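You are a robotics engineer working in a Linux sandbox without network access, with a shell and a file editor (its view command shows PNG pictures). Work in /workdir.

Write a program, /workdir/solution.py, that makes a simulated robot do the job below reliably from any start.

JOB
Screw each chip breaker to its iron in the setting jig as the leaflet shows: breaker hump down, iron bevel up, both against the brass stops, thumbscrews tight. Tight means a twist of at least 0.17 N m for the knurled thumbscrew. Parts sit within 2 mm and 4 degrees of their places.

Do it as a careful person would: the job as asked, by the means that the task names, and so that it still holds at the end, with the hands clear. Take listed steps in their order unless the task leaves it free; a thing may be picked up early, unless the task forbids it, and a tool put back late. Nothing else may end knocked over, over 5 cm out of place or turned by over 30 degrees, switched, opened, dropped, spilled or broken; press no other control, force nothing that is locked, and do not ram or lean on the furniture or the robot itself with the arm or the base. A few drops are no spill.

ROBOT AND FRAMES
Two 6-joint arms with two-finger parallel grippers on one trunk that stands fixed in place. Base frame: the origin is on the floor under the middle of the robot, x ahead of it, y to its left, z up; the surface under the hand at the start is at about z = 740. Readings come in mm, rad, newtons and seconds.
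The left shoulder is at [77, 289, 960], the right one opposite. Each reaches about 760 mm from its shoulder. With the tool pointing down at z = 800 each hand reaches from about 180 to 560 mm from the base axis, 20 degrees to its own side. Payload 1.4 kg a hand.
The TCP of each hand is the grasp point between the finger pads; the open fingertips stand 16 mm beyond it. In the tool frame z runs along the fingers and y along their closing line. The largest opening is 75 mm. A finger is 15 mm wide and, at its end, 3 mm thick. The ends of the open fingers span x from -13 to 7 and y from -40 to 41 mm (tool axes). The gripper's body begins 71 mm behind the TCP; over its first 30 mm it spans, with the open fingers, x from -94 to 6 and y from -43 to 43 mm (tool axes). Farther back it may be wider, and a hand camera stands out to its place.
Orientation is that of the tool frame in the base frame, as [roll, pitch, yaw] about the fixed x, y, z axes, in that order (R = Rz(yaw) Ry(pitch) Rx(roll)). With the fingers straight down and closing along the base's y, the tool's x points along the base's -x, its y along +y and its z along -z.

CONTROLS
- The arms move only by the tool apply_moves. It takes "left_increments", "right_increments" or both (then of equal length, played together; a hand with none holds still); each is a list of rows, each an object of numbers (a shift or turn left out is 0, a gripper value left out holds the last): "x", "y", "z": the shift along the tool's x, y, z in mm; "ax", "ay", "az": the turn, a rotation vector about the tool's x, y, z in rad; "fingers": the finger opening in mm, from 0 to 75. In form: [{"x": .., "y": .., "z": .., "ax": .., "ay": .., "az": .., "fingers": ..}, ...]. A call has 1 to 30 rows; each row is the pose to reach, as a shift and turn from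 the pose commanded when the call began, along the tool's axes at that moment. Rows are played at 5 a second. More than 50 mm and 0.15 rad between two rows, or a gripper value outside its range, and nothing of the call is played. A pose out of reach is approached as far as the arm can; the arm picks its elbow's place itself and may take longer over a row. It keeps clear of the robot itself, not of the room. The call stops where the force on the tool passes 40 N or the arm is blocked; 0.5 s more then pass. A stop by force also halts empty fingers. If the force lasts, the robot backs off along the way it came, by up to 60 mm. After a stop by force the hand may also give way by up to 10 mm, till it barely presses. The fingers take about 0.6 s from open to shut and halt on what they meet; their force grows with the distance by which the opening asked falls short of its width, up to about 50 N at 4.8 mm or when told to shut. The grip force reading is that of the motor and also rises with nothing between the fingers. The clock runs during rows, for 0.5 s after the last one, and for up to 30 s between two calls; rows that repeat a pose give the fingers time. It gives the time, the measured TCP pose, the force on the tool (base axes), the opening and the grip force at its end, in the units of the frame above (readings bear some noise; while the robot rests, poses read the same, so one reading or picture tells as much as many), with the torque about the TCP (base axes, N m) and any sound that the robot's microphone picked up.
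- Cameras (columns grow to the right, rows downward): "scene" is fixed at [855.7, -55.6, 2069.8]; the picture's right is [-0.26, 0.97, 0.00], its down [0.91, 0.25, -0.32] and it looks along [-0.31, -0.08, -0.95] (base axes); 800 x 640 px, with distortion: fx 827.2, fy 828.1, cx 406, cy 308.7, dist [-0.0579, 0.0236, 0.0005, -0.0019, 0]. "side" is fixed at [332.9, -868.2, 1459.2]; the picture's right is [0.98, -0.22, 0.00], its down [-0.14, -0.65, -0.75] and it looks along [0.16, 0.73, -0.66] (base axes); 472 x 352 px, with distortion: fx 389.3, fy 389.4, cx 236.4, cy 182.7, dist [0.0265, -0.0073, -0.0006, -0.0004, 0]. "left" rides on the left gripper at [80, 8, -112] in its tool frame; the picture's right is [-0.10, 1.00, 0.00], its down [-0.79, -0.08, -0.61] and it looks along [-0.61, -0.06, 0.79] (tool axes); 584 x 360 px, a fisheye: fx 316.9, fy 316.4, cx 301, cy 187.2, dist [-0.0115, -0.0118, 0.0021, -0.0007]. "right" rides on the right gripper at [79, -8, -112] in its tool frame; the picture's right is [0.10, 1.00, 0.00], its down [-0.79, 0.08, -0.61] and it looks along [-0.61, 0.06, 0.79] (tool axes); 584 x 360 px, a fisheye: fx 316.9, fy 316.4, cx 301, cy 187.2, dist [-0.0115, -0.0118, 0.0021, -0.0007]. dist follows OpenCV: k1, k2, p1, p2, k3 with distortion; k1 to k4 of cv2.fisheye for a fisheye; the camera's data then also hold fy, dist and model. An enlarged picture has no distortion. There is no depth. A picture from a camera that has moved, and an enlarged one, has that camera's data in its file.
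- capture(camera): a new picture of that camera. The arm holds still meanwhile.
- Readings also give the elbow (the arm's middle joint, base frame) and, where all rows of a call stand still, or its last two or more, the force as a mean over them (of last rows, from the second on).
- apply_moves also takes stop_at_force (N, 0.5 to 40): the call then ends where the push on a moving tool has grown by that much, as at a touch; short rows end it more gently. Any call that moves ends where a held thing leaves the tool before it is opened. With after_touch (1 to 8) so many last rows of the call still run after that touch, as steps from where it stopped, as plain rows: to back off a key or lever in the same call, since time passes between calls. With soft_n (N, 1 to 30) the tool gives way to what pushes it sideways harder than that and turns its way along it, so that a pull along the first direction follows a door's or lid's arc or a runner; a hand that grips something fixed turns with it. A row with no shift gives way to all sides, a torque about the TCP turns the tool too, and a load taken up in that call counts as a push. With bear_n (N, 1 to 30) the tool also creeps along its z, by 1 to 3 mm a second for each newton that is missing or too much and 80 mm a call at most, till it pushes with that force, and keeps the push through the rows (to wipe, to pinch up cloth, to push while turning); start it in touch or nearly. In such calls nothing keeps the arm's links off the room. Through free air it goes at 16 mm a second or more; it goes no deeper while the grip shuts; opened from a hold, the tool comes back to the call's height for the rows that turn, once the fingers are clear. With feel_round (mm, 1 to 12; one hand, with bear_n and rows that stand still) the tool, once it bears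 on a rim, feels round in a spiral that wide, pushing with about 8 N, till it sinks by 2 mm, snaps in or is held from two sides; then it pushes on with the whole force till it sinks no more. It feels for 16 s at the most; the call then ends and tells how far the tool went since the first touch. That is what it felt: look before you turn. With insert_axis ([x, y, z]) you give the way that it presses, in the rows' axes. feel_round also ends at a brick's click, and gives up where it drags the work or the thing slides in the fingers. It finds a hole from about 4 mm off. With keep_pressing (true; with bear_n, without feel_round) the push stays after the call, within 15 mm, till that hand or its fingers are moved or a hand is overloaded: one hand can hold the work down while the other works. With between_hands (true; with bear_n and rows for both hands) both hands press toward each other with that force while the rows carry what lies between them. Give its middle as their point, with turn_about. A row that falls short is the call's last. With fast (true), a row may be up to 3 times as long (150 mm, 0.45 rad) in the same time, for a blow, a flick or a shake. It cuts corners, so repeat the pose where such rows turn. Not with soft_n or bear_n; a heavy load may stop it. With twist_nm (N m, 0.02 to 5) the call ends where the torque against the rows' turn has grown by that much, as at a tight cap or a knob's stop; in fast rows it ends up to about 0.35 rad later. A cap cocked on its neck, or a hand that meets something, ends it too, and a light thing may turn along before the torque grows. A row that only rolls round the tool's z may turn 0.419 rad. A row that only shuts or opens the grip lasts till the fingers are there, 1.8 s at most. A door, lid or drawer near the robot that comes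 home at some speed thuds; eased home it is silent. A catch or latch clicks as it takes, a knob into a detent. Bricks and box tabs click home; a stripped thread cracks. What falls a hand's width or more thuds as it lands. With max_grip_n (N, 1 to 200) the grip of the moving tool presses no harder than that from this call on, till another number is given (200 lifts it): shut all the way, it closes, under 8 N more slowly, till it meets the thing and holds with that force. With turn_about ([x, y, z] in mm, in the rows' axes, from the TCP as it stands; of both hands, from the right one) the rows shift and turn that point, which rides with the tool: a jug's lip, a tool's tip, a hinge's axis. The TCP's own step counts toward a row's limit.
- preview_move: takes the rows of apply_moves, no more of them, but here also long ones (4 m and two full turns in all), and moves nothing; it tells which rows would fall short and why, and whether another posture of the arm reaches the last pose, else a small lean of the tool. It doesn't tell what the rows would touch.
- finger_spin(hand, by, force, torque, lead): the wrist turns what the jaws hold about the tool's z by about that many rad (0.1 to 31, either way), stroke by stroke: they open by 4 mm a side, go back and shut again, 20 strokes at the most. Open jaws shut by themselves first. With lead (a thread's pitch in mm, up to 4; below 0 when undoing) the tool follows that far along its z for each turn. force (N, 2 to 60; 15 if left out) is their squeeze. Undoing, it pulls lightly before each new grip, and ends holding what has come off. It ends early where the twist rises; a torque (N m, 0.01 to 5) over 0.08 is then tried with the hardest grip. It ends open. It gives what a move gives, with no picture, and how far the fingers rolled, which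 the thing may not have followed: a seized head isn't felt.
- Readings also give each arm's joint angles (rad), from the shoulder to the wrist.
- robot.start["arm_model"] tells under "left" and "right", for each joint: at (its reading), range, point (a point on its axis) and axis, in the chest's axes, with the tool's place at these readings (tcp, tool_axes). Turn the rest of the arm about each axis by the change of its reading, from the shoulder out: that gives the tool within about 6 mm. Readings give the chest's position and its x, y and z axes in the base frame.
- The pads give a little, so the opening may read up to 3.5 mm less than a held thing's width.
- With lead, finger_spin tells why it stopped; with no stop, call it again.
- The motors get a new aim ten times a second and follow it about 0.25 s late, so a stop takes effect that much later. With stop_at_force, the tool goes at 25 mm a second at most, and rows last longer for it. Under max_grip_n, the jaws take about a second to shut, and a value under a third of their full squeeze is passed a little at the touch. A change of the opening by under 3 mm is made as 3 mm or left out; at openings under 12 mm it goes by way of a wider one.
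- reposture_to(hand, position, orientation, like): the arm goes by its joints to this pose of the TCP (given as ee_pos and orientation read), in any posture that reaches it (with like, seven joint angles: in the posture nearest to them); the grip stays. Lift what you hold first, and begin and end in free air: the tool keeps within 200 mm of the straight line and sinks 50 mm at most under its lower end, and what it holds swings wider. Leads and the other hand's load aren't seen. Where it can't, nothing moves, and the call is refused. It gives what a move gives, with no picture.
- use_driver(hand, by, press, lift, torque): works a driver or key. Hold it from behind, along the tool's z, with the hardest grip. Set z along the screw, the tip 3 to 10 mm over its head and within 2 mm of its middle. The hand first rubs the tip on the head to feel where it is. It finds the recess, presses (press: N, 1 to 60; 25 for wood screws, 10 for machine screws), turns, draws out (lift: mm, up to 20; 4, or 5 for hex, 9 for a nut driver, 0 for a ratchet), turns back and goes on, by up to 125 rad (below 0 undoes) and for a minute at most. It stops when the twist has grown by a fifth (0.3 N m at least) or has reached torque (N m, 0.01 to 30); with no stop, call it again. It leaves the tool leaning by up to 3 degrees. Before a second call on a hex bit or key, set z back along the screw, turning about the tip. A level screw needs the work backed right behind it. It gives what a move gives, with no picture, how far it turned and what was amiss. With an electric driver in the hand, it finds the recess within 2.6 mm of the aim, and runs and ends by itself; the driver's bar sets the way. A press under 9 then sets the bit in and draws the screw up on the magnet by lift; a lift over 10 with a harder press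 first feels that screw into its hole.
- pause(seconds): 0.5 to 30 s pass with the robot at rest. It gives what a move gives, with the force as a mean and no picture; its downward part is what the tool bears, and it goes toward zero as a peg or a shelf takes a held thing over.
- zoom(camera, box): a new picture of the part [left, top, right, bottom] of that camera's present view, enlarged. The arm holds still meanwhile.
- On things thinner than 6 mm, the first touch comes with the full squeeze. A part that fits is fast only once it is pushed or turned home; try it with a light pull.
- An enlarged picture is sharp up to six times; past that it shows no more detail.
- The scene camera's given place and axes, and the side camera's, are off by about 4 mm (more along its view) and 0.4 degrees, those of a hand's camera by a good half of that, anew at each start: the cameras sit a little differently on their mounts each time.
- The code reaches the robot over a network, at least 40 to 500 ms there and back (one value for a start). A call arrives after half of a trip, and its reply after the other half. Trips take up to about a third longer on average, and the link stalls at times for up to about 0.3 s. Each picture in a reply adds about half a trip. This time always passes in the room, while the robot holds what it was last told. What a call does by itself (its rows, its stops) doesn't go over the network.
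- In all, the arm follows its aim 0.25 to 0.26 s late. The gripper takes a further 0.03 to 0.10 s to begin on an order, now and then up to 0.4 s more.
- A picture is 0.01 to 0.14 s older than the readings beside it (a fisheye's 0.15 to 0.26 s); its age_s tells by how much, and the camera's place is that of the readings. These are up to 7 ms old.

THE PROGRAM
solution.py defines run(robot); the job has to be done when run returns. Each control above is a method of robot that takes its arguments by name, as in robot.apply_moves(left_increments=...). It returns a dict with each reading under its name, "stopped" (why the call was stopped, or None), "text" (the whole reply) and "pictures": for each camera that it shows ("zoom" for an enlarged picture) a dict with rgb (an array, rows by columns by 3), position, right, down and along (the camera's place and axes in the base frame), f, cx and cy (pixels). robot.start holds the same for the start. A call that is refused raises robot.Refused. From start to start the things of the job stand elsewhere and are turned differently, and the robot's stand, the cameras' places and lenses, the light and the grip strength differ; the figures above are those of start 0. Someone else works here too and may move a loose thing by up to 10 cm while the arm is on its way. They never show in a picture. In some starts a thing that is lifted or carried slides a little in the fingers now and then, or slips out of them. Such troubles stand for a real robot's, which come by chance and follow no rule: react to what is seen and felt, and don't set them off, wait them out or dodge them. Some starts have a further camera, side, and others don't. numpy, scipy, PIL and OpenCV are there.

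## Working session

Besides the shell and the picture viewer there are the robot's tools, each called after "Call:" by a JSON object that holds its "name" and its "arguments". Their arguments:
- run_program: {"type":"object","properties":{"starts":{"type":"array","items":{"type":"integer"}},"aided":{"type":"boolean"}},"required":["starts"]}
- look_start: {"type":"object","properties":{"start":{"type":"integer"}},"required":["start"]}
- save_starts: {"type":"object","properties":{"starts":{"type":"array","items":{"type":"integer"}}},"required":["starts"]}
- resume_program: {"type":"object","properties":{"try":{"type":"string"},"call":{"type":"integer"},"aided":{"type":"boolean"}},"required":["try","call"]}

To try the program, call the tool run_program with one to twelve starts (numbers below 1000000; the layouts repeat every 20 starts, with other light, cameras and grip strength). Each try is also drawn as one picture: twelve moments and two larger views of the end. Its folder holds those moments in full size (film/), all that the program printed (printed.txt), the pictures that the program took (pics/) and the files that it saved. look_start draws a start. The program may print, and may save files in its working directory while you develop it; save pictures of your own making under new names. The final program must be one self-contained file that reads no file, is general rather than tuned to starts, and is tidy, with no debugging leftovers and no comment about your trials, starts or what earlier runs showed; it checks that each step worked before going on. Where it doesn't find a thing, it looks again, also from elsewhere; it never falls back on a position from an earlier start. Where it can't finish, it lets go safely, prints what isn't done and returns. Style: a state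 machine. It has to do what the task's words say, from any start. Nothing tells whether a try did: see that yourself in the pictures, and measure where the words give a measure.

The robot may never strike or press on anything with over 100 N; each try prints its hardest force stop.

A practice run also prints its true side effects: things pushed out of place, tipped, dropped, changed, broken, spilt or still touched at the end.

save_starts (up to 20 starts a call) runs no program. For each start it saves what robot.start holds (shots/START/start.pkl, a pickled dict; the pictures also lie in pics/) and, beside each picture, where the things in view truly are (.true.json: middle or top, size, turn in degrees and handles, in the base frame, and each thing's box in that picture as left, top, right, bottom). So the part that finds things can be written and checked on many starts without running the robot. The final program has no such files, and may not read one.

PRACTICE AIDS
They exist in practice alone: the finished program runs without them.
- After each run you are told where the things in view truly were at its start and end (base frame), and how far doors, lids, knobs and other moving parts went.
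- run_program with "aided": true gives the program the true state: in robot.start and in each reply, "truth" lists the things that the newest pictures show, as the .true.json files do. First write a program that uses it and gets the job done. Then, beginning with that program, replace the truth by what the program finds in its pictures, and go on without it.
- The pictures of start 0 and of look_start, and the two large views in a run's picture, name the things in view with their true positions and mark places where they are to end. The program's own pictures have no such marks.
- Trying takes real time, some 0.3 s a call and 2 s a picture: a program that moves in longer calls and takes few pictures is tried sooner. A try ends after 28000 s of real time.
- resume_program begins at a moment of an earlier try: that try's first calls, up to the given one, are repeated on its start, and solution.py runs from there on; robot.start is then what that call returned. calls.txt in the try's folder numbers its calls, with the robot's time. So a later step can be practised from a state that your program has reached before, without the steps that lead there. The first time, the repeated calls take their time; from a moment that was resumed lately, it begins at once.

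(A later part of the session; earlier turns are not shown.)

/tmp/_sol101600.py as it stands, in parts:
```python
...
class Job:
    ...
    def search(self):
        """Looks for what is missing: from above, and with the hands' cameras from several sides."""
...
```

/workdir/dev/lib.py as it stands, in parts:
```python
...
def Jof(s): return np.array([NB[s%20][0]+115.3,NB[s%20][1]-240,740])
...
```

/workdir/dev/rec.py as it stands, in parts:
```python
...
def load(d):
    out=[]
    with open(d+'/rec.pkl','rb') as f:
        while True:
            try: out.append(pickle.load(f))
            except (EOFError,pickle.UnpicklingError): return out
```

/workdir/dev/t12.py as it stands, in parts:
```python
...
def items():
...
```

```bash
cd /workdir/dev; cat > t39.py <<'E'
from harness import *
import re,glob
for d in sorted(sum([glob.glob('/workdir/runs/'+p+'*') for p in sys.argv[1:]],[])):
    s0=int(d.split('start')[-1]); J0=Jof(s0); L=open(d+'/log.txt').read().split('\n')
    calls={n:x for n,k,x in load(d) if k=='call'}
    for i,l in enumerate(L):
        if 'SET_DOWN' in l and 'measure screw (-7' in L[i-1]:
            n=int(l[1:].split()[0]); m=re.search(r'screw \((\S+) (\S+) (\S+)',L[i-1]); est=np.array(m.groups(),float); o=[]
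            if est[2]<40: continue
            for k in range(n,n+9):
                if k not in calls: break
                nm,a,r=calls[k]
                if not r.get('truth') or nm!='apply_moves' and k>n: continue
                x=min((x for x in r['truth'] if 'screw' in x['name']),key=lambda x:np.linalg.norm(x['centre']-J0-est)); q=x['centre']-J0
                side='left' if 'left_increments' in a else 'right'; op='max_grip_n' in a
                hy=min((80,0,-88),key=lambda y:abs(y-est[1]))
                o.append('%s(%.0f %.0f %.0f t%d%s)'%('O' if op else '',q[0]+75,q[1]-hy,q[2],x['tilt'],' F%.0f'%r[side+'_force'][2] if k>n and q[2]<38 and not op else ''))
                if op: break
            print(d[-3:],n,'y%d'%hy,side[0],'est(%.1f %.1f)'%(est[0]+75,est[1]-hy),' '.join(o[:1]+o[-3:]), 'BAD' if x['tilt']>8 else '')
E
python3 t39.py 037 042
```

```text
106 346 y80 r est(0.6 -0.6) (2 -1 42 t3) (1 1 42 t2) (-0 0 36 t2 F2) O(-0 0 34 t0) 
106 472 y0 r est(-0.8 0.0) (-1 0 42 t1) (-1 2 42 t2) (-0 0 35 t1 F2) O(-0 0 34 t0) 
106 592 y-88 r est(0.1 0.4) (1 0 42 t2) (1 0 43 t1) (-1 0 35 t1 F-0) O(-0 0 34 t0) 
114 313 y0 r est(0.0 0.1) (-0 0 41 t2) (-0 -1 42 t2) (-1 -1 35 t1 F3) O(-1 0 34 t0) 
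114 457 y80 l est(-0.6 1.2) (-0 1 41 t2) (-1 -1 41 t2) (-0 0 36 t2 F1) O(-0 0 34 t0) 
114 589 y-88 r est(-0.1 -0.6) (-0 0 40 t3) (1 0 42 t2) (-0 0 35 t2 F2) O(-0 0 34 t0) 
120 417 y0 r est(0.5 1.2) (-0 2 44 t3) (2 0 45 t3) (-0 0 35 t2 F2) O(-0 0 34 t0) 
120 553 y-88 r est(-0.6 -0.2) (-1 0 42 t1) (-1 0 43 t1) (-0 0 34 t0 F1) O(-0 0 34 t0) 
120 721 y80 r est(0.2 -0.2) (-1 -1 42 t2) (-1 -1 43 t2) (-3 -1 35 t2 F1) O(-0 0 34 t0) 
121 378 y-88 r est(-0.6 -0.1) (-2 0 41 t20) (-2 0 41 t20) (-1 0 35 t20 F2) O(-0 1 34 t26) BAD
121 446 y0 r est(0.0 -1.8) (-0 -1 42 t4) (-0 1 43 t4) (-1 0 35 t1 F-0) O(-1 0 34 t0) 
123 312 y0 l est(-0.5 -0.7) (-0 -1 40 t3) (-0 0 42 t3) (-1 0 35 t1 F2) O(-1 0 34 t0) 
123 442 y80 r est(-0.3 1.5) (-0 1 42 t1) (-2 0 40 t1) (-0 0 35 t1 F0) O(-0 0 34 t0) 
123 616 y-88 r est(0.4 0.3) (-0 1 42 t2) (-1 0 41 t2) (-0 0 34 t0 F2) O(-0 0 34 t0) 
127 369 y80 l est(-0.7 -0.3) (-0 0 41 t1) (1 2 42 t1) (2 1 36 t1 F1) O(-0 0 34 t0) 
127 534 y-88 r est(-1.1 0.2) (-1 0 40 t0) (1 -1 42 t1) (-1 0 35 t0 F1) O(-1 0 34 t0) 
127 713 y0 l est(-0.5 0.3) (2 -1 41 t13) (2 -1 43 t12) (-0 0 36 t9 F2) O(-0 0 34 t0) 
132 351 y0 r est(-0.3 -1.2) (1 -1 39 t14) (2 -1 42 t13) (2 -1 36 t13 F2) O(-0 0 34 t0) 
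132 502 y-88 r est(0.4 -1.0) (1 0 40 t22) (-0 1 39 t22) (-0 0 36 t23 F1) O(-0 -1 35 t29) BAD
132 548 y80 r est(-0.3 1.1) (-0 -1 42 t1) (-0 -1 43 t2) (-1 -2 37 t2 F4) O(-1 2 35 t23) BAD
132 639 y80 r est(0.1 0.6) (-0 -1 42 t1) (1 -3 41 t2) (1 -2 37 t2 F6) O(-0 4 35 t23) BAD
132 682 y-88 r est(0.6 0.5) (1 2 44 t4) (-0 2 41 t4) (1 1 38 t4) O(-0 0 34 t0) 
132 829 y80 r est(-0.5 1.4) (-0 2 41 t1) (-0 -1 38 t2) (-0 1 35 t1 F2) O(-0 0 34 t0) 
135 369 y0 r est(-0.9 1.0) (-1 1 39 t0) (-0 -1 41 t0) (-0 0 34 t0 F1) O(-0 0 34 t0) 
135 502 y-88 r est(-0.5 0.5) (-1 1 42 t1) (-1 0 40 t2) (-0 0 35 t1 F3) O(-0 0 34 t0) 
135 620 y80 r est(-0.8 -0.4) (-1 0 41 t1) (-0 0 41 t1) (-0 0 35 t1 F-0) O(-0 0 34 t0) 
136 340 y-88 r est(0.0 0.7) (-0 0 42 t0) (-2 -1 41 t0) (-0 0 36 t0 F1) O(-0 0 34 t0) 
136 521 y0 r est(-0.3 0.3) (-1 1 43 t2) (-2 0 41 t2) (1 0 38 t2) O(-0 0 34 t0) 
136 719 y80 l est(-0.3 -0.6) (-1 -1 42 t1) (-3 -1 42 t1) (-0 0 35 t1 F0) O(-0 0 34 t0) 
137 489 y-88 r est(-0.3 0.2) (-0 0 39 t3) (1 -3 39 t4) (1 -2 37 t3 F5) O(-0 0 34 t0) 
138 339 y-88 r est(-0.8 -0.1) (-0 1 41 t2) (-1 1 43 t2) (1 1 37 t2 F-1) O(-0 0 34 t0) 
138 509 y0 r est(-0.8 -0.0) (-1 1 41 t1) (-0 1 43 t1) (-0 0 36 t1 F-0) O(-0 0 34 t0) 
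139 399 y80 l est(-1.4 -1.1) (-2 -1 42 t1) (-1 0 41 t1) (-0 0 35 t0 F0) O(-0 0 34 t0) 
137 739 y80 l est(4.9 -2.2) (1 -1 40 t2) (-0 1 39 t2) (-0 0 35 t1 F2) O(-0 0 34 t0) 
```

```bash
cd /workdir/dev; cat sv.py | head -30; cat > t40.py <<'E'
from harness import *
import re,glob
# in-hand screw measures: rating of tight / wide, with true errors
for d in sorted(sum([glob.glob('/workdir/runs/'+p+'*') for p in sys.argv[1:]],[])):
    by={}
    for l in open(d+'/log.txt'):
        m=re.match(r'\[(\d+) \d+\]   measure screw \((\S+) (\S+) (\S+) y\S+ t([\d.]+)@\S+ r(\S+) d \[(.*?)\] \[(.*?)\] true\((\S+) (\S+) (\S+) y\S+ t(\d+)',l)
        if m:
            e=np.array([m[2],m[3],m[4]],float)-np.array([m[9],m[10],m[11]],float)
            by.setdefault(m[1],[]).append('r%s dxy%.0f dz%.0f dt%.0f ch(%.0f,%.0f)'%(m[6],np.hypot(*e[:2]),e[2]-3,float(m[5])-float(m[12]),np.linalg.norm(np.array(m[7].split(),float)),np.linalg.norm(np.array(m[8].split(),float))))
    for n,o in by.items():
        if len(o)>1 and (float(o[1][1:5])>float(o[0][1:5])+0.03): print(d[-3:],n,' | '.join(o))
E
python3 t40.py 036 037 042
```

```text
from harness import *
def screw_lines(t,eye,place):
    m,ax=place[:3,3],place[:3,2]; sight=unit(eye-m); r=ax@sight; up=ax*np.sign(r); ac=unit(np.cross(up,sight))
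    L=t.lines.copy()
    if r<0: L[:,t.parts==3]*=-1
    return (m+L@np.stack([np.cross(ac,up),ac,up])).mean(0)
def crop(v,t,place,sz=260,rad=24,chan=None):
    c=v.pixels(place[:3,3]); h=rad*v.lens['f']/np.linalg.norm(place[:3,3]-v.place[:3,3]); k=sz/(2*h)
    M=np.array([[k,0,sz/2-k*c[0]],[0,k,sz/2-k*c[1]]])
    src=v.lens['rgb'][...,::-1].copy() if chan is None else cv2.cvtColor(np.uint8(np.clip(80+2.5*chan,0,255)),cv2.COLOR_GRAY2BGR)
    im=cv2.warpAffine(src,M,(sz,sz),flags=cv2.INTER_CUBIC)
    def dots(P,col):
        for u in v.pixels(P)@M[:,:2].T+M[:,2]: cv2.circle(im,(int(u[0]*16),int(u[1]*16)),14,col,-1,cv2.LINE_AA,4)
    if isinstance(t,Screw):
        P=screw_lines(t,v.place[:3,3],place); dots(P[t.parts<2],(0,255,0)); dots(P[t.parts==2],(255,0,255)); dots(P[t.parts==3],(255,200,0))
    elif t is not None:
        for ch,e in t.outlines(v,place): dots(carry(place,t.visible(v,place,e).points),(0,255,0))
    return im
if __name__=='__main__':
    run=os.path.basename(glob.glob('/workdir/runs/'+sys.argv[1]+'*')[0]); ns=list(map(int,sys.argv[2:])); TH=new_things(); ims=[]; seen=set()
    for n,k,d in load('/workdir/runs/'+run):
        if k in('measure','sighting') and n in ns and d['result'][0] is not None:
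            key=(n,*np.round(d['result'][0][:2,3]/15))
            if key in seen: continue
            seen.add(key); v=rebuild(run,d['view'],TH); t=TH[d['thing']]; p=d['result'][0]; rad=26 if isinstance(t,Screw) else 90
            a=crop(v,t,p,rad=rad,sz=260 if rad<50 else 400); cv2.putText(a,f"{n} r{d['result'][1]:.2f}",(2,14),0,.5,(255,255,0),1); ims.append(a)
    mont('/workdir/v/s.png',ims,min(len(ims),5 if rad<50 else 3),260 if rad<50 else 400)
121 620 r0.69 dxy2 dz3 dt2 ch(2,4) | r0.76 dxy13 dz8 dt9 ch(14,10)
121 909 r0.59 dxy2 dz0 dt-0 ch(1,1) | r0.65 dxy9 dz-11 dt7 ch(13,7)
121 968 r0.58 dxy1 dz0 dt-1 ch(0,0) | r0.75 dxy15 dz8 dt7 ch(17,9)
132 491 r0.76 dxy0 dz1 dt1 ch(0,1) | r0.82 dxy2 dz3 dt22 ch(2,21)
132 588 r0.61 dxy0 dz1 dt-4 ch(1,2) | r0.72 dxy9 dz-6 dt4 ch(11,10)
132 671 r0.76 dxy1 dz0 dt5 ch(2,4) | r0.87 dxy2 dz-1 dt-1 ch(2,10)
137 544 r0.60 dxy0 dz1 dt-0 ch(1,1) | r0.67 dxy10 dz7 dt7 ch(12,8)
137 727 r0.62 dxy1 dz1 dt2 ch(2,4) | r0.74 dxy13 dz7 dt8 ch(16,9)
137 735 r0.57 dxy11 dz9 dt-9 ch(1,0) | r0.78 dxy1 dz0 dt-1 ch(15,8)
137 783 r0.63 dxy2 dz2 dt3 ch(1,4) | r0.75 dxy16 dz8 dt10 ch(17,11)
137 992 r0.62 dxy1 dz2 dt3 ch(2,4) | r0.74 dxy17 dz9 dt10 ch(19,11)
```

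```bash
cd /workdir/dev; sed -i 's#key=(n,\*np.round(d\[.result.\]\[0\]\[:2,3\]/15))#key=(n,*np.round(d["result"][0][:3,3]/1))#' sv.py; python3 sv.py 037_start132 491 588; cp ../v/s.png ../v/s1.png;  python3 sv.py 042 992 783; python3 -c "
import cv2,numpy as np
cv2.imwrite('/workdir/v/s.png',np.vstack([cv2.imread('/workdir/v/s1.png'),cv2.imread('/workdir/v/s.png')]))"
```

```text
Traceback (most recent call last):
  File "<string>", line 3, in <module>
    cv2.imwrite('/workdir/v/s.png',np.vstack([cv2.imread('/workdir/v/s1.png'),cv2.imread('/workdir/v/s.png')]))
                                   ~~~~~~~~~^^^^^^^^^^^^^^^^^^^^^^^^^^^^^^^^^^^^^^^^^^^^^^^^^^^^^^^^^^^^^^^^^^
ValueError: all the input array dimensions except for the concatenation axis must match exactly, but along dimension 1, the array at index 0 has size 1040 and the array at index 1 has size 520
```

View /workdir/v/s.png

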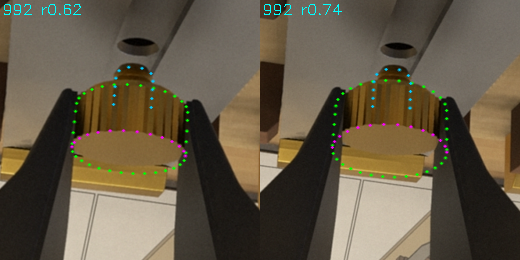

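View /workdir/v/s1.png

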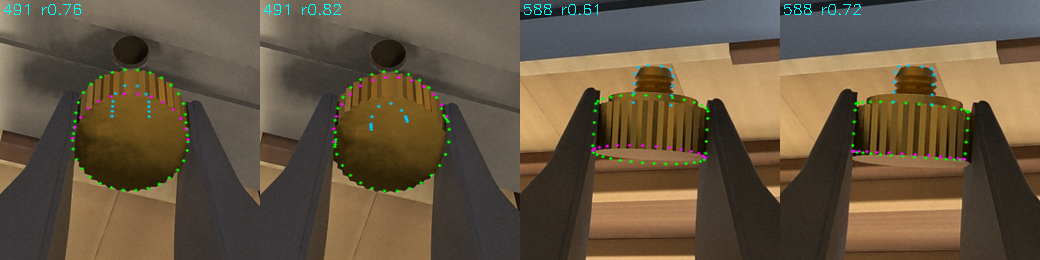

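```bash
cd /workdir/dev; for a in "121 340 380" "127 684 714" "132 322 352"; do set -- $a; W=150 ./lg 037_start$1 $2 $3 "learn . ok\|CHOOSE$\|PRINT\|stroke\|CARRY\|APPROACH"; echo; done
```

```text
[342 540]   sighting narrow I near (-79.7 80.4 29.5 y-0.1 t0.0@-171) r0.81 true(-79 80 28 y0 t0 top29)
[342 540] CHECK_JIG
[346 548]   measure narrow I (-79.3 80.4 29.5 y0.1 t0.0@132) r0.84 d [0.1 0.4 0. ] [-0.  -0.   0.1] true(-79 80 28 y0 t0 top29)
[346 548]   measure medium I (-84.8 -0.1 29.5 y-0.1 t0.0@-56) r0.84 d [ 0.1 -0.1  0. ] [ 0.   0.  -0.1] true(-84 0 28 y360 t0 top29)
[346 548]   measure wide I (-89.3 -87.9 29.5 y0.0 t0.0@-17) r0.89 d [0.1 0.1 0. ] [0. 0. 0.] true(-89 -88 28 y360 t0 top29)
[350 554]   sighting screw near (-299.2 -67.9 11.6 y-159.8 t45.0@-160) r0.85 true(-296 -69 8 y126 t44 top25)
[350 554] GRASP screw r c1.5 (-303 -70 24 yaw13 lean22 cant7) -> (-75.4 -88.0 38.0 y0.0 t0.0@0) grasp
[354 558]   sighting screw near (-298.7 -67.3 11.2 y-152.5 t46.0@-153) r0.79 true(-296 -69 8 y126 t44 top25)
[361 568]   grip 22.9
[365 571]   measure screw (-299.0 -67.5 36.9 y-152.8 t47.9@-153) r0.81 d [-1.2 -0.2  0.2] [ 0.7 -1.   0.3] true(-295 -68 34 y127 t45 top52)
[371 581]   measure screw (-76.0 -83.9 61.2 y100.4 t0.7@84) r0.80 d [ 0.  -0.1  0.2] [-0.7  0.1  0.3] true(-78 -84 57 y39 t20 top71)
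[378 588]   measure screw (-75.6 -88.1 45.0 y99.8 t0.2@50) r0.82 d [-0.   0.1 -0.1] [-0.3 -0.  -0. ] true(-77 -88 41 y39 t20 top55)
[378 588] SET_DOWN

[685 1292]   sighting screw near (-238.7 114.4 11.7 y-170.6 t44.9@172) r0.81 true(-236 113 8 y264 t43 top24)
[685 1292] GRASP screw l c0.6 (-242 115 22 yaw-6 lean22 cant-2) -> (-75.4 0.0 38.0 y0.0 t0.0@0) grasp
[689 1297]   sighting screw near (-238.9 114.8 11.7 y-176.5 t45.9@-178) r0.79 true(-236 113 8 y264 t43 top24)
[696 1308]   grip 22.8
[700 1311]   measure screw (-241.3 115.6 36.4 y-176.0 t45.7@-178) r0.77 d [-0.5  0.2 -0.4] [-0.1 -0.  -0.1] true(-237 115 33 y264 t44 top49)
[700 1311]   measure screw (-238.6 115.6 34.7 y-177.9 t44.1@-179) r0.77 d [ 2.2  0.2 -2.1] [ 0.3  1.5 -1.4] true(-237 115 33 y264 t44 top49)
[706 1321]   measure screw (-76.3 -0.1 60.0 y-79.9 t0.6@-65) r0.79 d [-0.7  0.7 -1.2] [ 0.6 -0.1 -0.2] true(-74 -1 57 y11 t13 top68)
[713 1329]   measure screw (-75.5 0.3 42.8 y-80.0 t1.3@-148) r0.81 d [-0.2  0.3 -1. ] [ 0.6 -1.2  0. ] true(-73 -1 41 y12 t13 top52)
[713 1329] SET_DOWN

[323 496]   sighting screw near (-297.5 6.6 11.4 y178.1 t44.3@174) r0.83 true(-294 7 8 y166 t44 top24)
[323 496] GRASP screw r c1.1 (-300 7 24 yaw-4 lean14 cant-2) -> (-75.4 0.0 38.0 y0.0 t0.0@0) grasp
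[327 499]   sighting screw near (-297.8 6.3 11.7 y170.3 t45.7@164) r0.83 true(-294 7 8 y166 t44 top24)
[334 509]   grip 22.8
[338 512]   measure screw (-296.8 7.6 36.6 y170.8 t43.8@165) r0.89 d [ 0.1 -0.6  0.6] [0.6 2.  1. ] true(-292 8 33 y166 t44 top48)
[344 520]   measure screw (-75.6 3.7 60.6 y90.4 t1.7@-108) r0.89 d [ 0.2 -0.1 -0.5] [ 1.4 -0.6  0.3] true(-74 4 57 y87 t14 top68)
[351 526]   measure screw (-75.3 -1.2 43.3 y89.6 t0.7@-108) r0.88 d [ 0.  -0.  -0.6] [ 1.1 -0.1 -0.2] true(-74 -1 39 y86 t14 top51)
[351 526] SET_DOWN
```

```bash
cd /workdir; wc -l src/*.py; cat src/f_job.py
```

```text
   329 src/a_geometry.py
   318 src/b_vision.py
   372 src/c_things.py
   269 src/d_arm.py
   284 src/e_bench.py
   450 src/f_job.py
  2022 total

# -------------------------------------------------------------------------------- the job

SEARCH_SPOTS = np.array([(-270, 110, 10), (-270, -110, 10), (-260, 0, 10), (-110, 0, 25),
                         (-120, 200, 15), (-120, -210, 15), (-280, 280, 10), (-280, -280, 10)], float)
BEARING_SPOTS = np.array([(-140, 40, 20), (-130, 150, 15), (-90, 0, 20), (-180, 0, 15), (-130, 80, 15)])
LIGHT_GRIP, LIGHT_BEARING, FIRM_BEARING, FIRM_SWEEP = 42.0, 4.0, 15.0, 48 * DEG
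FARTHEST_STRAY = 220.0
MOST_TROUBLES, MOST_MOVES, MOST_SETBACKS = 25, 70, 10


class Job:
    """The state machine: each state is a method that does one step and returns the next state."""

    def __init__(self, robot):
        self.robot, self.bench = robot, Bench(robot)
        self.move = self.screw = self.stroke = None
        self.troubles = self.moves = self.searches = 0
        self.setbacks = {thing: 0 for thing in self.bench.things}
        self.checked, self.spoilt = [], []

    def run(self):
        state = self.get_bearings
        while state:
            try:
                state = state()
            except (Trouble, self.robot.Refused, ValueError) as trouble:
                print(f"{state.__name__}: {trouble}")
                self.troubles += 1
                if state == self.give_up:
                    break
                state = self.recover if self.troubles < MOST_TROUBLES else self.give_up
        self.report()

    # finding the way about

    def get_bearings(self):
        """Finds the station and the plates, and learns where each hand truly is."""
        bench = self.bench
        bench.notice(bench.overview(), bench.things)
        for arm in bench.arms:
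            views = bench.tour(BEARING_SPOTS * (1, arm.side, 1), [arm], 130)
            if len(list(islice((view for view in views if view.matched), 3))) < 2:
                raise Trouble(f"the {arm.name} hand's camera doesn't make out the jig")
        return self.choose

    def due(self):
        """The things that the leaflet's present step still asks for."""
        bench = self.bench
        for step in (bench.breakers, bench.irons):
            left = [plate for plate in step if not plate.seated and plate.bay not in self.spoilt]
            if left or step not in self.checked:
                return left
        return [screw for screw in bench.screws if not screw.tight and screw.bay not in self.spoilt
                and self.setbacks[screw] < MOST_SETBACKS and self.goals(screw)]

    def goals(self, thing):
        if isinstance(thing, Plate):
            return [thing.seat]
        taken = [screw.bay for screw in self.bench.screws if screw is not thing]
        return [self.bench.hole(bay) for bay in BAYS if bay not in taken + self.spoilt]

    def plan(self, thing):
        """The next move for a thing. After setbacks, chance has a say, so that other ways get tried."""
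        return self.bench.next_move(thing, self.goals(thing), min(self.setbacks[thing], 3) / 2)

    def choose(self):
        """Picks the next move. A bay is left alone once a plate has had too many setbacks."""
        self.spoilt += [plate.bay for plate in self.bench.breakers + self.bench.irons
                        if self.setbacks[plate] >= MOST_SETBACKS and not plate.seated]
        due = self.due()
        if not due:
            return self.check_jig
        if self.moves > MOST_MOVES:
            return self.give_up
        for screw in (each for each in due if isinstance(each, Screw)):
            self.judge(screw)
            if screw.bay:
                self.screw = screw
                return self.reach_screw if screw.seated else self.check_jig
        if any(thing.place is None for thing in due) and self.searches < 2:
            return self.search
        best = None
        for thing in sorted((each for each in due if each.place is not None),
                            key=lambda each: (self.setbacks[each], each.place[0, 3])):
            move = self.plan(thing)
            best = min(move, best or move, key=lambda each: each.cost)
            if best.cost < 4:
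                break
        if best is None or np.isinf(best.cost):
            for thing in due:
                thing.lose()
                self.setbacks[thing] += 3
            self.searches = 0
            raise Trouble(f"no way is known to fetch the {due[0].name}")
        self.move, self.moves = best, self.moves + 1
        return self.approach

    def search(self):
        """Looks for what is missing: from above, and with the hands' cameras from several sides."""
        bench, due = self.bench, self.due()
        self.searches += 1
        for view in chain([bench.overview()], bench.tour(SEARCH_SPOTS)):
            bench.notice(view, due)
            if all(thing.place is not None for thing in due):
                self.searches = 0
                break
        return self.choose

    def sight(self, arm, thing):
        """Measures a lying thing anew from where the hand is; tells whether it was seen."""
        bench = self.bench
        view = bench.look(arm)
        thing.lose()
        bench.notice(view, [thing])
        if thing.place is not None and apart(thing.place, thing.last_place)[0] > FARTHEST_STRAY:
            thing.place = None
        return thing.place is not None

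    # moving a thing

    def approach(self):
        """Brings the hand over the thing and makes sure that it still lies as planned for."""
        bench, move = self.bench, self.move
        thing, planned = move.thing, move.thing.place
        bench.travel(move.arm, shift(z=HOVER) @ move.hand, move.opening)
        if not self.sight(move.arm, thing):
            raise Trouble(f"the {thing.name} is no longer where it was")
        if self.judge(thing):
            return self.choose
        self.move = self.plan(thing) if self.has_strayed(thing, planned) else bench.adjusted(move, planned)
        if np.isinf(self.move.cost):
            return self.choose
        if ((self.move.arm, self.move.how, self.move.opening) != (move.arm, move.how, move.opening)
                or np.dot(apart(self.move.hand, move.hand), (1, 60)) > 20):
            self.moves += 1
            return self.approach if self.moves <= MOST_MOVES else self.give_up
        return {"grasp": self.grasp, "drag": self.drag, "pinch": self.pinch}[move.how]

    @staticmethod
    def has_strayed(thing, planned):
        axis = 0 if isinstance(thing, Plate) else 2
        return (apart(thing.place, planned)[0] > 2.5
                or np.linalg.norm((thing.place - planned)[:3, axis]) > 4 * DEG)

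    def come_down(self):
        """Lowers the hand to just over its place on the thing, by a last look at both."""
        thing, arm = self.move.thing, self.move.arm
        for _ in range(3):
            planned = thing.place
            arm.go(shift(z=14) @ self.move.hand, pace=12)
            if not self.sight(arm, thing) or apart(thing.place, planned)[0] > 12:
                break
            self.move = self.bench.adjusted(self.move, planned)
            if apart(thing.place, planned)[0] < 4:
                arm.settle(shift(z=14) @ self.move.hand)
                return self.move.hand
        raise Trouble(f"the {thing.name} has moved")

    def drag(self):
        """Draws a plate that lies too far off toward the robot."""
        hand = self.come_down()
        plate, arm, goal = self.move.thing, self.move.arm, self.move.goal
        before, pull = plate.place, shift(x=goal[0, 3] - plate.place[0, 3] - WRIST_LAG)
        press = shift(z=-np.interp(np.arccos(-hand[2, 2]), (10 * DEG, 42 * DEG), (12, 26)))
        arm.go(press @ hand, pull @ press @ hand, pace=6)
        plate.place = goal
        arm.go(pull @ shift(z=HOVER) @ hand, pace=10)
        if not self.sight(arm, plate) or apart(plate.place, before)[0] < 8:
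            raise Trouble(f"the {plate.name} didn't follow the fingers")
        return self.choose

    def close_on(self):
        """Takes the thing between the fingers; tells the hand's place there."""
        hand = self.come_down()
        bench, thing, arm = self.bench, self.move.thing, self.move.arm
        if carry(hand, hand_points(thing.width, thing.width))[:, 2].min() < 1.5:
            arm.go(shift(z=-3) @ hand, pace=4)
        else:
            arm.go(hand, pace=4)
            arm.settle(hand, tries=2)
        arm.grip(0, thing.GRIP_FORCE)
        bench.held, bench.in_hand = thing, inverse(arm.place) @ thing.place
        bench.in_hand[1, 3] = 0
        thing.picked_up()
        return hand

    def pinch(self):
        """Takes a screw out of a tight spot and lets it lie in the open."""
        bench, arm, hand = self.bench, self.move.arm, self.close_on()
        if not 4 < arm.opening < 28:
            raise Trouble("the thumbscrew isn't in the fingers")
        arm.go(shift(z=HOVER) @ hand, pace=7)
        bench.travel(arm, shift(z=15) @ self.landing())
        bench.look(arm)
        self.let_go()
        return self.choose

    def grasp(self):
        hand = self.close_on()
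        self.check_hold()
        self.move.arm.go(shift(z=HOVER - 5) @ hand, pace=7)
        self.measure_hold()
        return self.carry

    def check_hold(self):
        thing, arm = self.bench.held, self.move.arm
        if not -3.5 < arm.opening - thing.width < 3:
            raise Trouble(f"the {thing.name} isn't in the fingers: they are {arm.opening:.1f} mm apart")

    def measure_hold(self):
        """Sees how the thing now sits in the fingers."""
        bench, arm = self.bench, self.move.arm
        self.check_hold()
        thing, view = bench.held, bench.look(arm)
        if isinstance(thing, Screw):
            view = bench.enlarged(view, thing.place[:3, 3], 30)
        axes = np.kron(np.eye(2), arm.place[:3, :3])
        best = Sighting(None, 0.0)
        for slide, pitch in ((1.5, 2), (8, 10)):
            if best.rating < PLAIN:
                spread = np.diag([slide, 1.5, slide, 1.5 * DEG, pitch * DEG, 1.5 * DEG]) ** 2
                sighting = thing.measure(view, thing.place, axes @ spread @ axes.T)
                best = sighting if sighting.rating > best.rating + 0.05 else best
        if best.rating < FAINT:
            raise Trouble(f"the {thing.name} can't be made out in the fingers")
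        thing.place, bench.in_hand = best.place, inverse(arm.place) @ best.place

    def landing(self):
        """The hand's place that puts the held thing at its goal, or at a rest if that has none."""
        bench, thing, arm, goal = self.bench, self.move.thing, self.move.arm, self.move.goal
        ground, points = bench.ground(), hand_points(thing.width, thing.opening)
        spins = pose(turn_about(Z, np.arange(0, 360, 10 if isinstance(thing, Screw) else 360) * DEG))
        for goals in (lambda: [goal], lambda: thing.rests(ground)):
            places = (np.reshape(goals(), (-1, 1, 4, 4)) @ spins).reshape(-1, 4, 4)
            hands = places @ inverse(bench.in_hand)
            costs = (effort(arm, shift(z=2) @ hands, points, ground)
                     + np.array([np.dot(apart(hand, arm.place), (0.003, 0.3)) for hand in hands]))
            if np.isfinite(costs).any():
                self.move = self.move._replace(goal=places[costs.argmin()])
                return hands[costs.argmin()]
        raise Trouble(f"the {thing.name} sits too badly in the fingers")

    def carry(self):
        """Brings the held thing to just over its goal."""
        bench, arm = self.bench, self.move.arm
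        for _ in range(4):
            hand = self.landing()
            bench.travel(arm, shift(z=HOVER - 8) @ hand)
            self.measure_hold()
            if np.dot(apart(self.landing(), hand), (1, 60)) < 15:
                break
        for _ in range(3):
            hand = self.landing()
            over = shift(z=11 if isinstance(bench.held, Plate) else 7) @ hand
            arm.go(over, pace=6)
            arm.settle(over)
            self.measure_hold()
            if np.dot(apart(self.landing(), hand), (1, 60)) < 5:
                break
        return self.set_down

    def set_down(self):
        """Lowers the held thing into its place and lets go. A plate is slid up to its stop."""
        bench, arm = self.bench, self.move.arm
        hand, thing, goal = self.landing(), bench.held, self.move.goal
        at_goal = any(apart(goal, each)[0] < 1 for each in self.goals(thing))
        if isinstance(thing, Plate) and at_goal:
            pivot = shift(x=thing.front - 26)
            tipped = goal @ pivot @ pose(turn_about(Y, 2.2 * DEG * (not thing.is_iron))) @ inverse(pivot)
            back = shift(x=-1.2 if thing.is_iron else -2.5) @ tipped @ inverse(bench.in_hand)
            arm.settle(shift(z=11) @ back)
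            arm.go(shift(z=-1) @ back, shift(x=3.5, z=-2) @ tipped @ inverse(bench.in_hand),
                   shift(x=3.5, z=-4) @ hand, pace=2)
        else:
            arm.settle(shift(z=7) @ hand, within=0.5)
            arm.go(shift(z=-1.5) @ hand, pace=2)
        self.check_hold()
        arm.grip(thing.opening)
        bench.held, thing.place = None, goal
        self.judge(thing)
        arm.go(shift(z=HOVER - 10) @ hand, pace=7)
        self.sight(arm, thing)
        if not self.judge(thing) and at_goal:
            self.setbacks[thing] += 1
        return self.choose

    def judge(self, thing):
        """Notes and tells whether a thing, as last seen, sits in its place in the jig."""
        thing.seated = False
        if thing.place is None or thing.idle:
            return False
        if isinstance(thing, Plate):
            off = carry(thing.place, thing.corners) - carry(thing.seat, thing.corners)
            if np.linalg.norm(off, axis=1).max() < 2.0:
                thing.seated, thing.place = True, thing.seat
        elif thing.place[2, 2] > np.cos(12 * DEG):
            for bay in BAYS:
                if np.linalg.norm((self.bench.hole(bay) - thing.place)[:3, 3] * (1, 1, 0.4)) < 3.5:
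                    thing.seated, thing.bay = True, bay
        return thing.seated

    # screwing down

    def reach_screw(self):
        """Brings the open fingers round the head of a screw that stands in its hole."""
        bench, screw = self.bench, self.screw
        self.stroke = bench.best_stroke(screw, min(self.setbacks[screw], 2) / 2)
        if np.isinf(self.stroke.cost):
            self.spoilt.append(screw.bay)
            raise Trouble("no hand has room to turn the thumbscrew")
        arm, hands = self.stroke.arm, self.round_screw(*self.next_yaws())
        self.move = Move(0, screw, arm, None, None, "turn", screw.opening)
        bench.travel(arm, shift(z=HOVER - 10) @ hands[-1], screw.opening)
        self.sight(arm, screw)
        if not self.judge(screw):
            raise Trouble("the thumbscrew doesn't stand in its hole")
        self.swing(shift(z=HOVER - 10) @ hands[::-1])
        arm.go(shift(z=8) @ hands[0], pace=5)
        bench.look(arm)
        arm.go(hands[0], pace=4)
        return self.turn_screw

    def next_yaws(self):
        """Where the next stroke starts and ends. It is short once the screw is on its seat."""
        sweep = min(max((Screw.TURNS - self.screw.turns) * 2 * np.pi, FIRM_SWEEP), self.stroke.sweep)
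        return self.stroke.yaw + sweep / 2, self.stroke.yaw - sweep / 2

    def round_screw(self, start, end):
        """The hand's places on the screw's head from one yaw to another."""
        sunk = min(self.screw.turns + 0.5, Screw.TURNS) * Screw.PITCH
        yaws = np.linspace(start, end, round(abs(end - start) / STROKE_STEP) + 1)
        return turning(self.bench.hole(self.screw.bay)[:3, 3] - sunk * Z, yaws, self.stroke.lean)

    def swing(self, hands):
        """Leads the open hand round the screw."""
        arm = self.stroke.arm
        if arm.follow(arm.eased(np.r_[[arm.read], arm.as_read(hands)], 1.5 * GENTLE_BEND)):
            raise Trouble("the hand has met something beside the thumbscrew")

    def turn_screw(self):
        """One stroke. Up to the seat it is light; from there on the fingertips hold the iron down and
        the grip is full. On a tight screw the pads slip, which limits the twist.
        """
        screw, arm, (start, end) = self.screw, self.stroke.arm, self.next_yaws()
        hands, firm = self.round_screw(start, end), screw.turns > Screw.TURNS - 0.1
        if len(screw.twists) % 4 == 3:
            self.bench.look(arm)
        arm.settle(hands[0], within=1.2, tries=2)
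        if firm:
            arm.bear(FIRM_BEARING)
            arm.grip(0)
        else:
            arm.grip(0, LIGHT_GRIP)
            arm.bear(LIGHT_BEARING)
        if not -5 < arm.opening - screw.width < 3:
            raise Trouble("the thumbscrew isn't between the fingers")
        before, relief = arm.read, shift(z=FIRM_BEARING if firm else LIGHT_BEARING)
        if arm.trace(hands):
            raise Trouble("the hand has met something while it turned the thumbscrew")
        screw.turned(apart(before, arm.read)[1], arm.torque[2])
        arm.play([arm.command] + [relief @ arm.command] * 3, screw.opening)
        if screw.stands_twist or screw.turns > Screw.MOST_TURNS:
            return self.leave_screw
        back = self.round_screw(end, self.next_yaws()[0])
        self.swing(np.r_[shift(z=2) @ back, back[-1:]])
        return self.turn_screw

    def leave_screw(self):
        """Lifts the hand off the screw. One that neither sinks nor stands the twist has to be set anew."""
        screw, arm = self.screw, self.stroke.arm
        arm.go(shift(z=HOVER - 10) @ arm.place, pace=7)
        self.sight(arm, screw)
        if not self.judge(screw):
            raise Trouble("the thumbscrew is gone from its hole")
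        screw.tight = screw.stands_twist
        if not screw.tight:
            screw.idle = screw.place[2, 3] > Screw.TIGHT_HEIGHT + 1.5
            raise Trouble("the thumbscrew hasn't come tight")
        return self.choose

    # checking and ending

    def check_jig(self):
        """With the arms away, sees from above that all plates laid so far sit in their places.

        Plates that have left their bay with a screw in them are left alone.
        """
        bench = self.bench
        step = bench.irons if bench.breakers in self.checked else bench.breakers
        view = bench.enlarged(bench.overview(), np.array([-100.0, -5, 28]), 135)
        match_station(view, pose(position=STATION_MIDDLE), spread_of(1, 1, 0.05, 0.2), 0)
        for plate in (each for each in step if each.bay not in self.spoilt):
            place, rating = plate.measure(view, plate.seat, spread_of(2, 0.3, 0.3, 1.5))
            plate.lose()
            if rating > FAINT:
                plate.place = place
            if not self.judge(plate) and any(screw.bay is plate.bay for screw in bench.screws):
                self.spoilt.append(plate.bay)
        for screw in bench.screws:
            if not screw.seated and screw.bay not in self.spoilt:
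                screw.bay = None
        if step in self.checked:
            return self.choose if self.due() else None
        if all(plate.seated or plate.bay in self.spoilt for plate in step):
            self.checked.append(step)
        return self.choose

    def let_go(self):
        """Lowers whatever is held onto what lies below, opens the fingers and lifts the hand."""
        bench, arm = self.bench, self.move.arm
        thing = bench.held
        if thing and arm.opening > 8:
            spots = carry(arm.place, np.r_[carry(bench.in_hand, thing.skin[::20]),
                                           hand_points(arm.opening, arm.opening)])
            drop = (spots[:, 2] - bench.ground().at(spots)).min() - 3
            if drop > 1:
                arm.go(shift(z=-drop) @ arm.place, pace=4)
        if thing:
            bench.held = None
            thing.lose()
        arm.grip(min(max(arm.opening + 12, 36), 75))
        arm.go(arm.raised(arm.place, max(arm.place[2, 3] + 15, 75)), pace=10)

    def recover(self):
        if self.bench.station is None or any(arm.wood is None for arm in self.bench.arms):
            return self.get_bearings
        if self.move:
            self.setbacks[self.move.thing] += 1
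            self.let_go()
            self.move = None
        return self.choose

    def give_up(self):
        if self.move:
            self.let_go()
        for arm in self.bench.arms:
            self.bench.park(arm)

    def report(self):
        bench = self.bench
        left = [f"the {plate.name} isn't in its place" for plate in bench.breakers + bench.irons
                if not plate.seated]
        left += [f"no thumbscrew is tight in the {bay.name} bay" for bay in BAYS
                 if not any(screw.tight and screw.bay is bay for screw in bench.screws)]
        print("Not done: " + "; ".join(left) if left else "All three chip breakers are screwed on.")


def run(robot):
    Job(robot).run()
```

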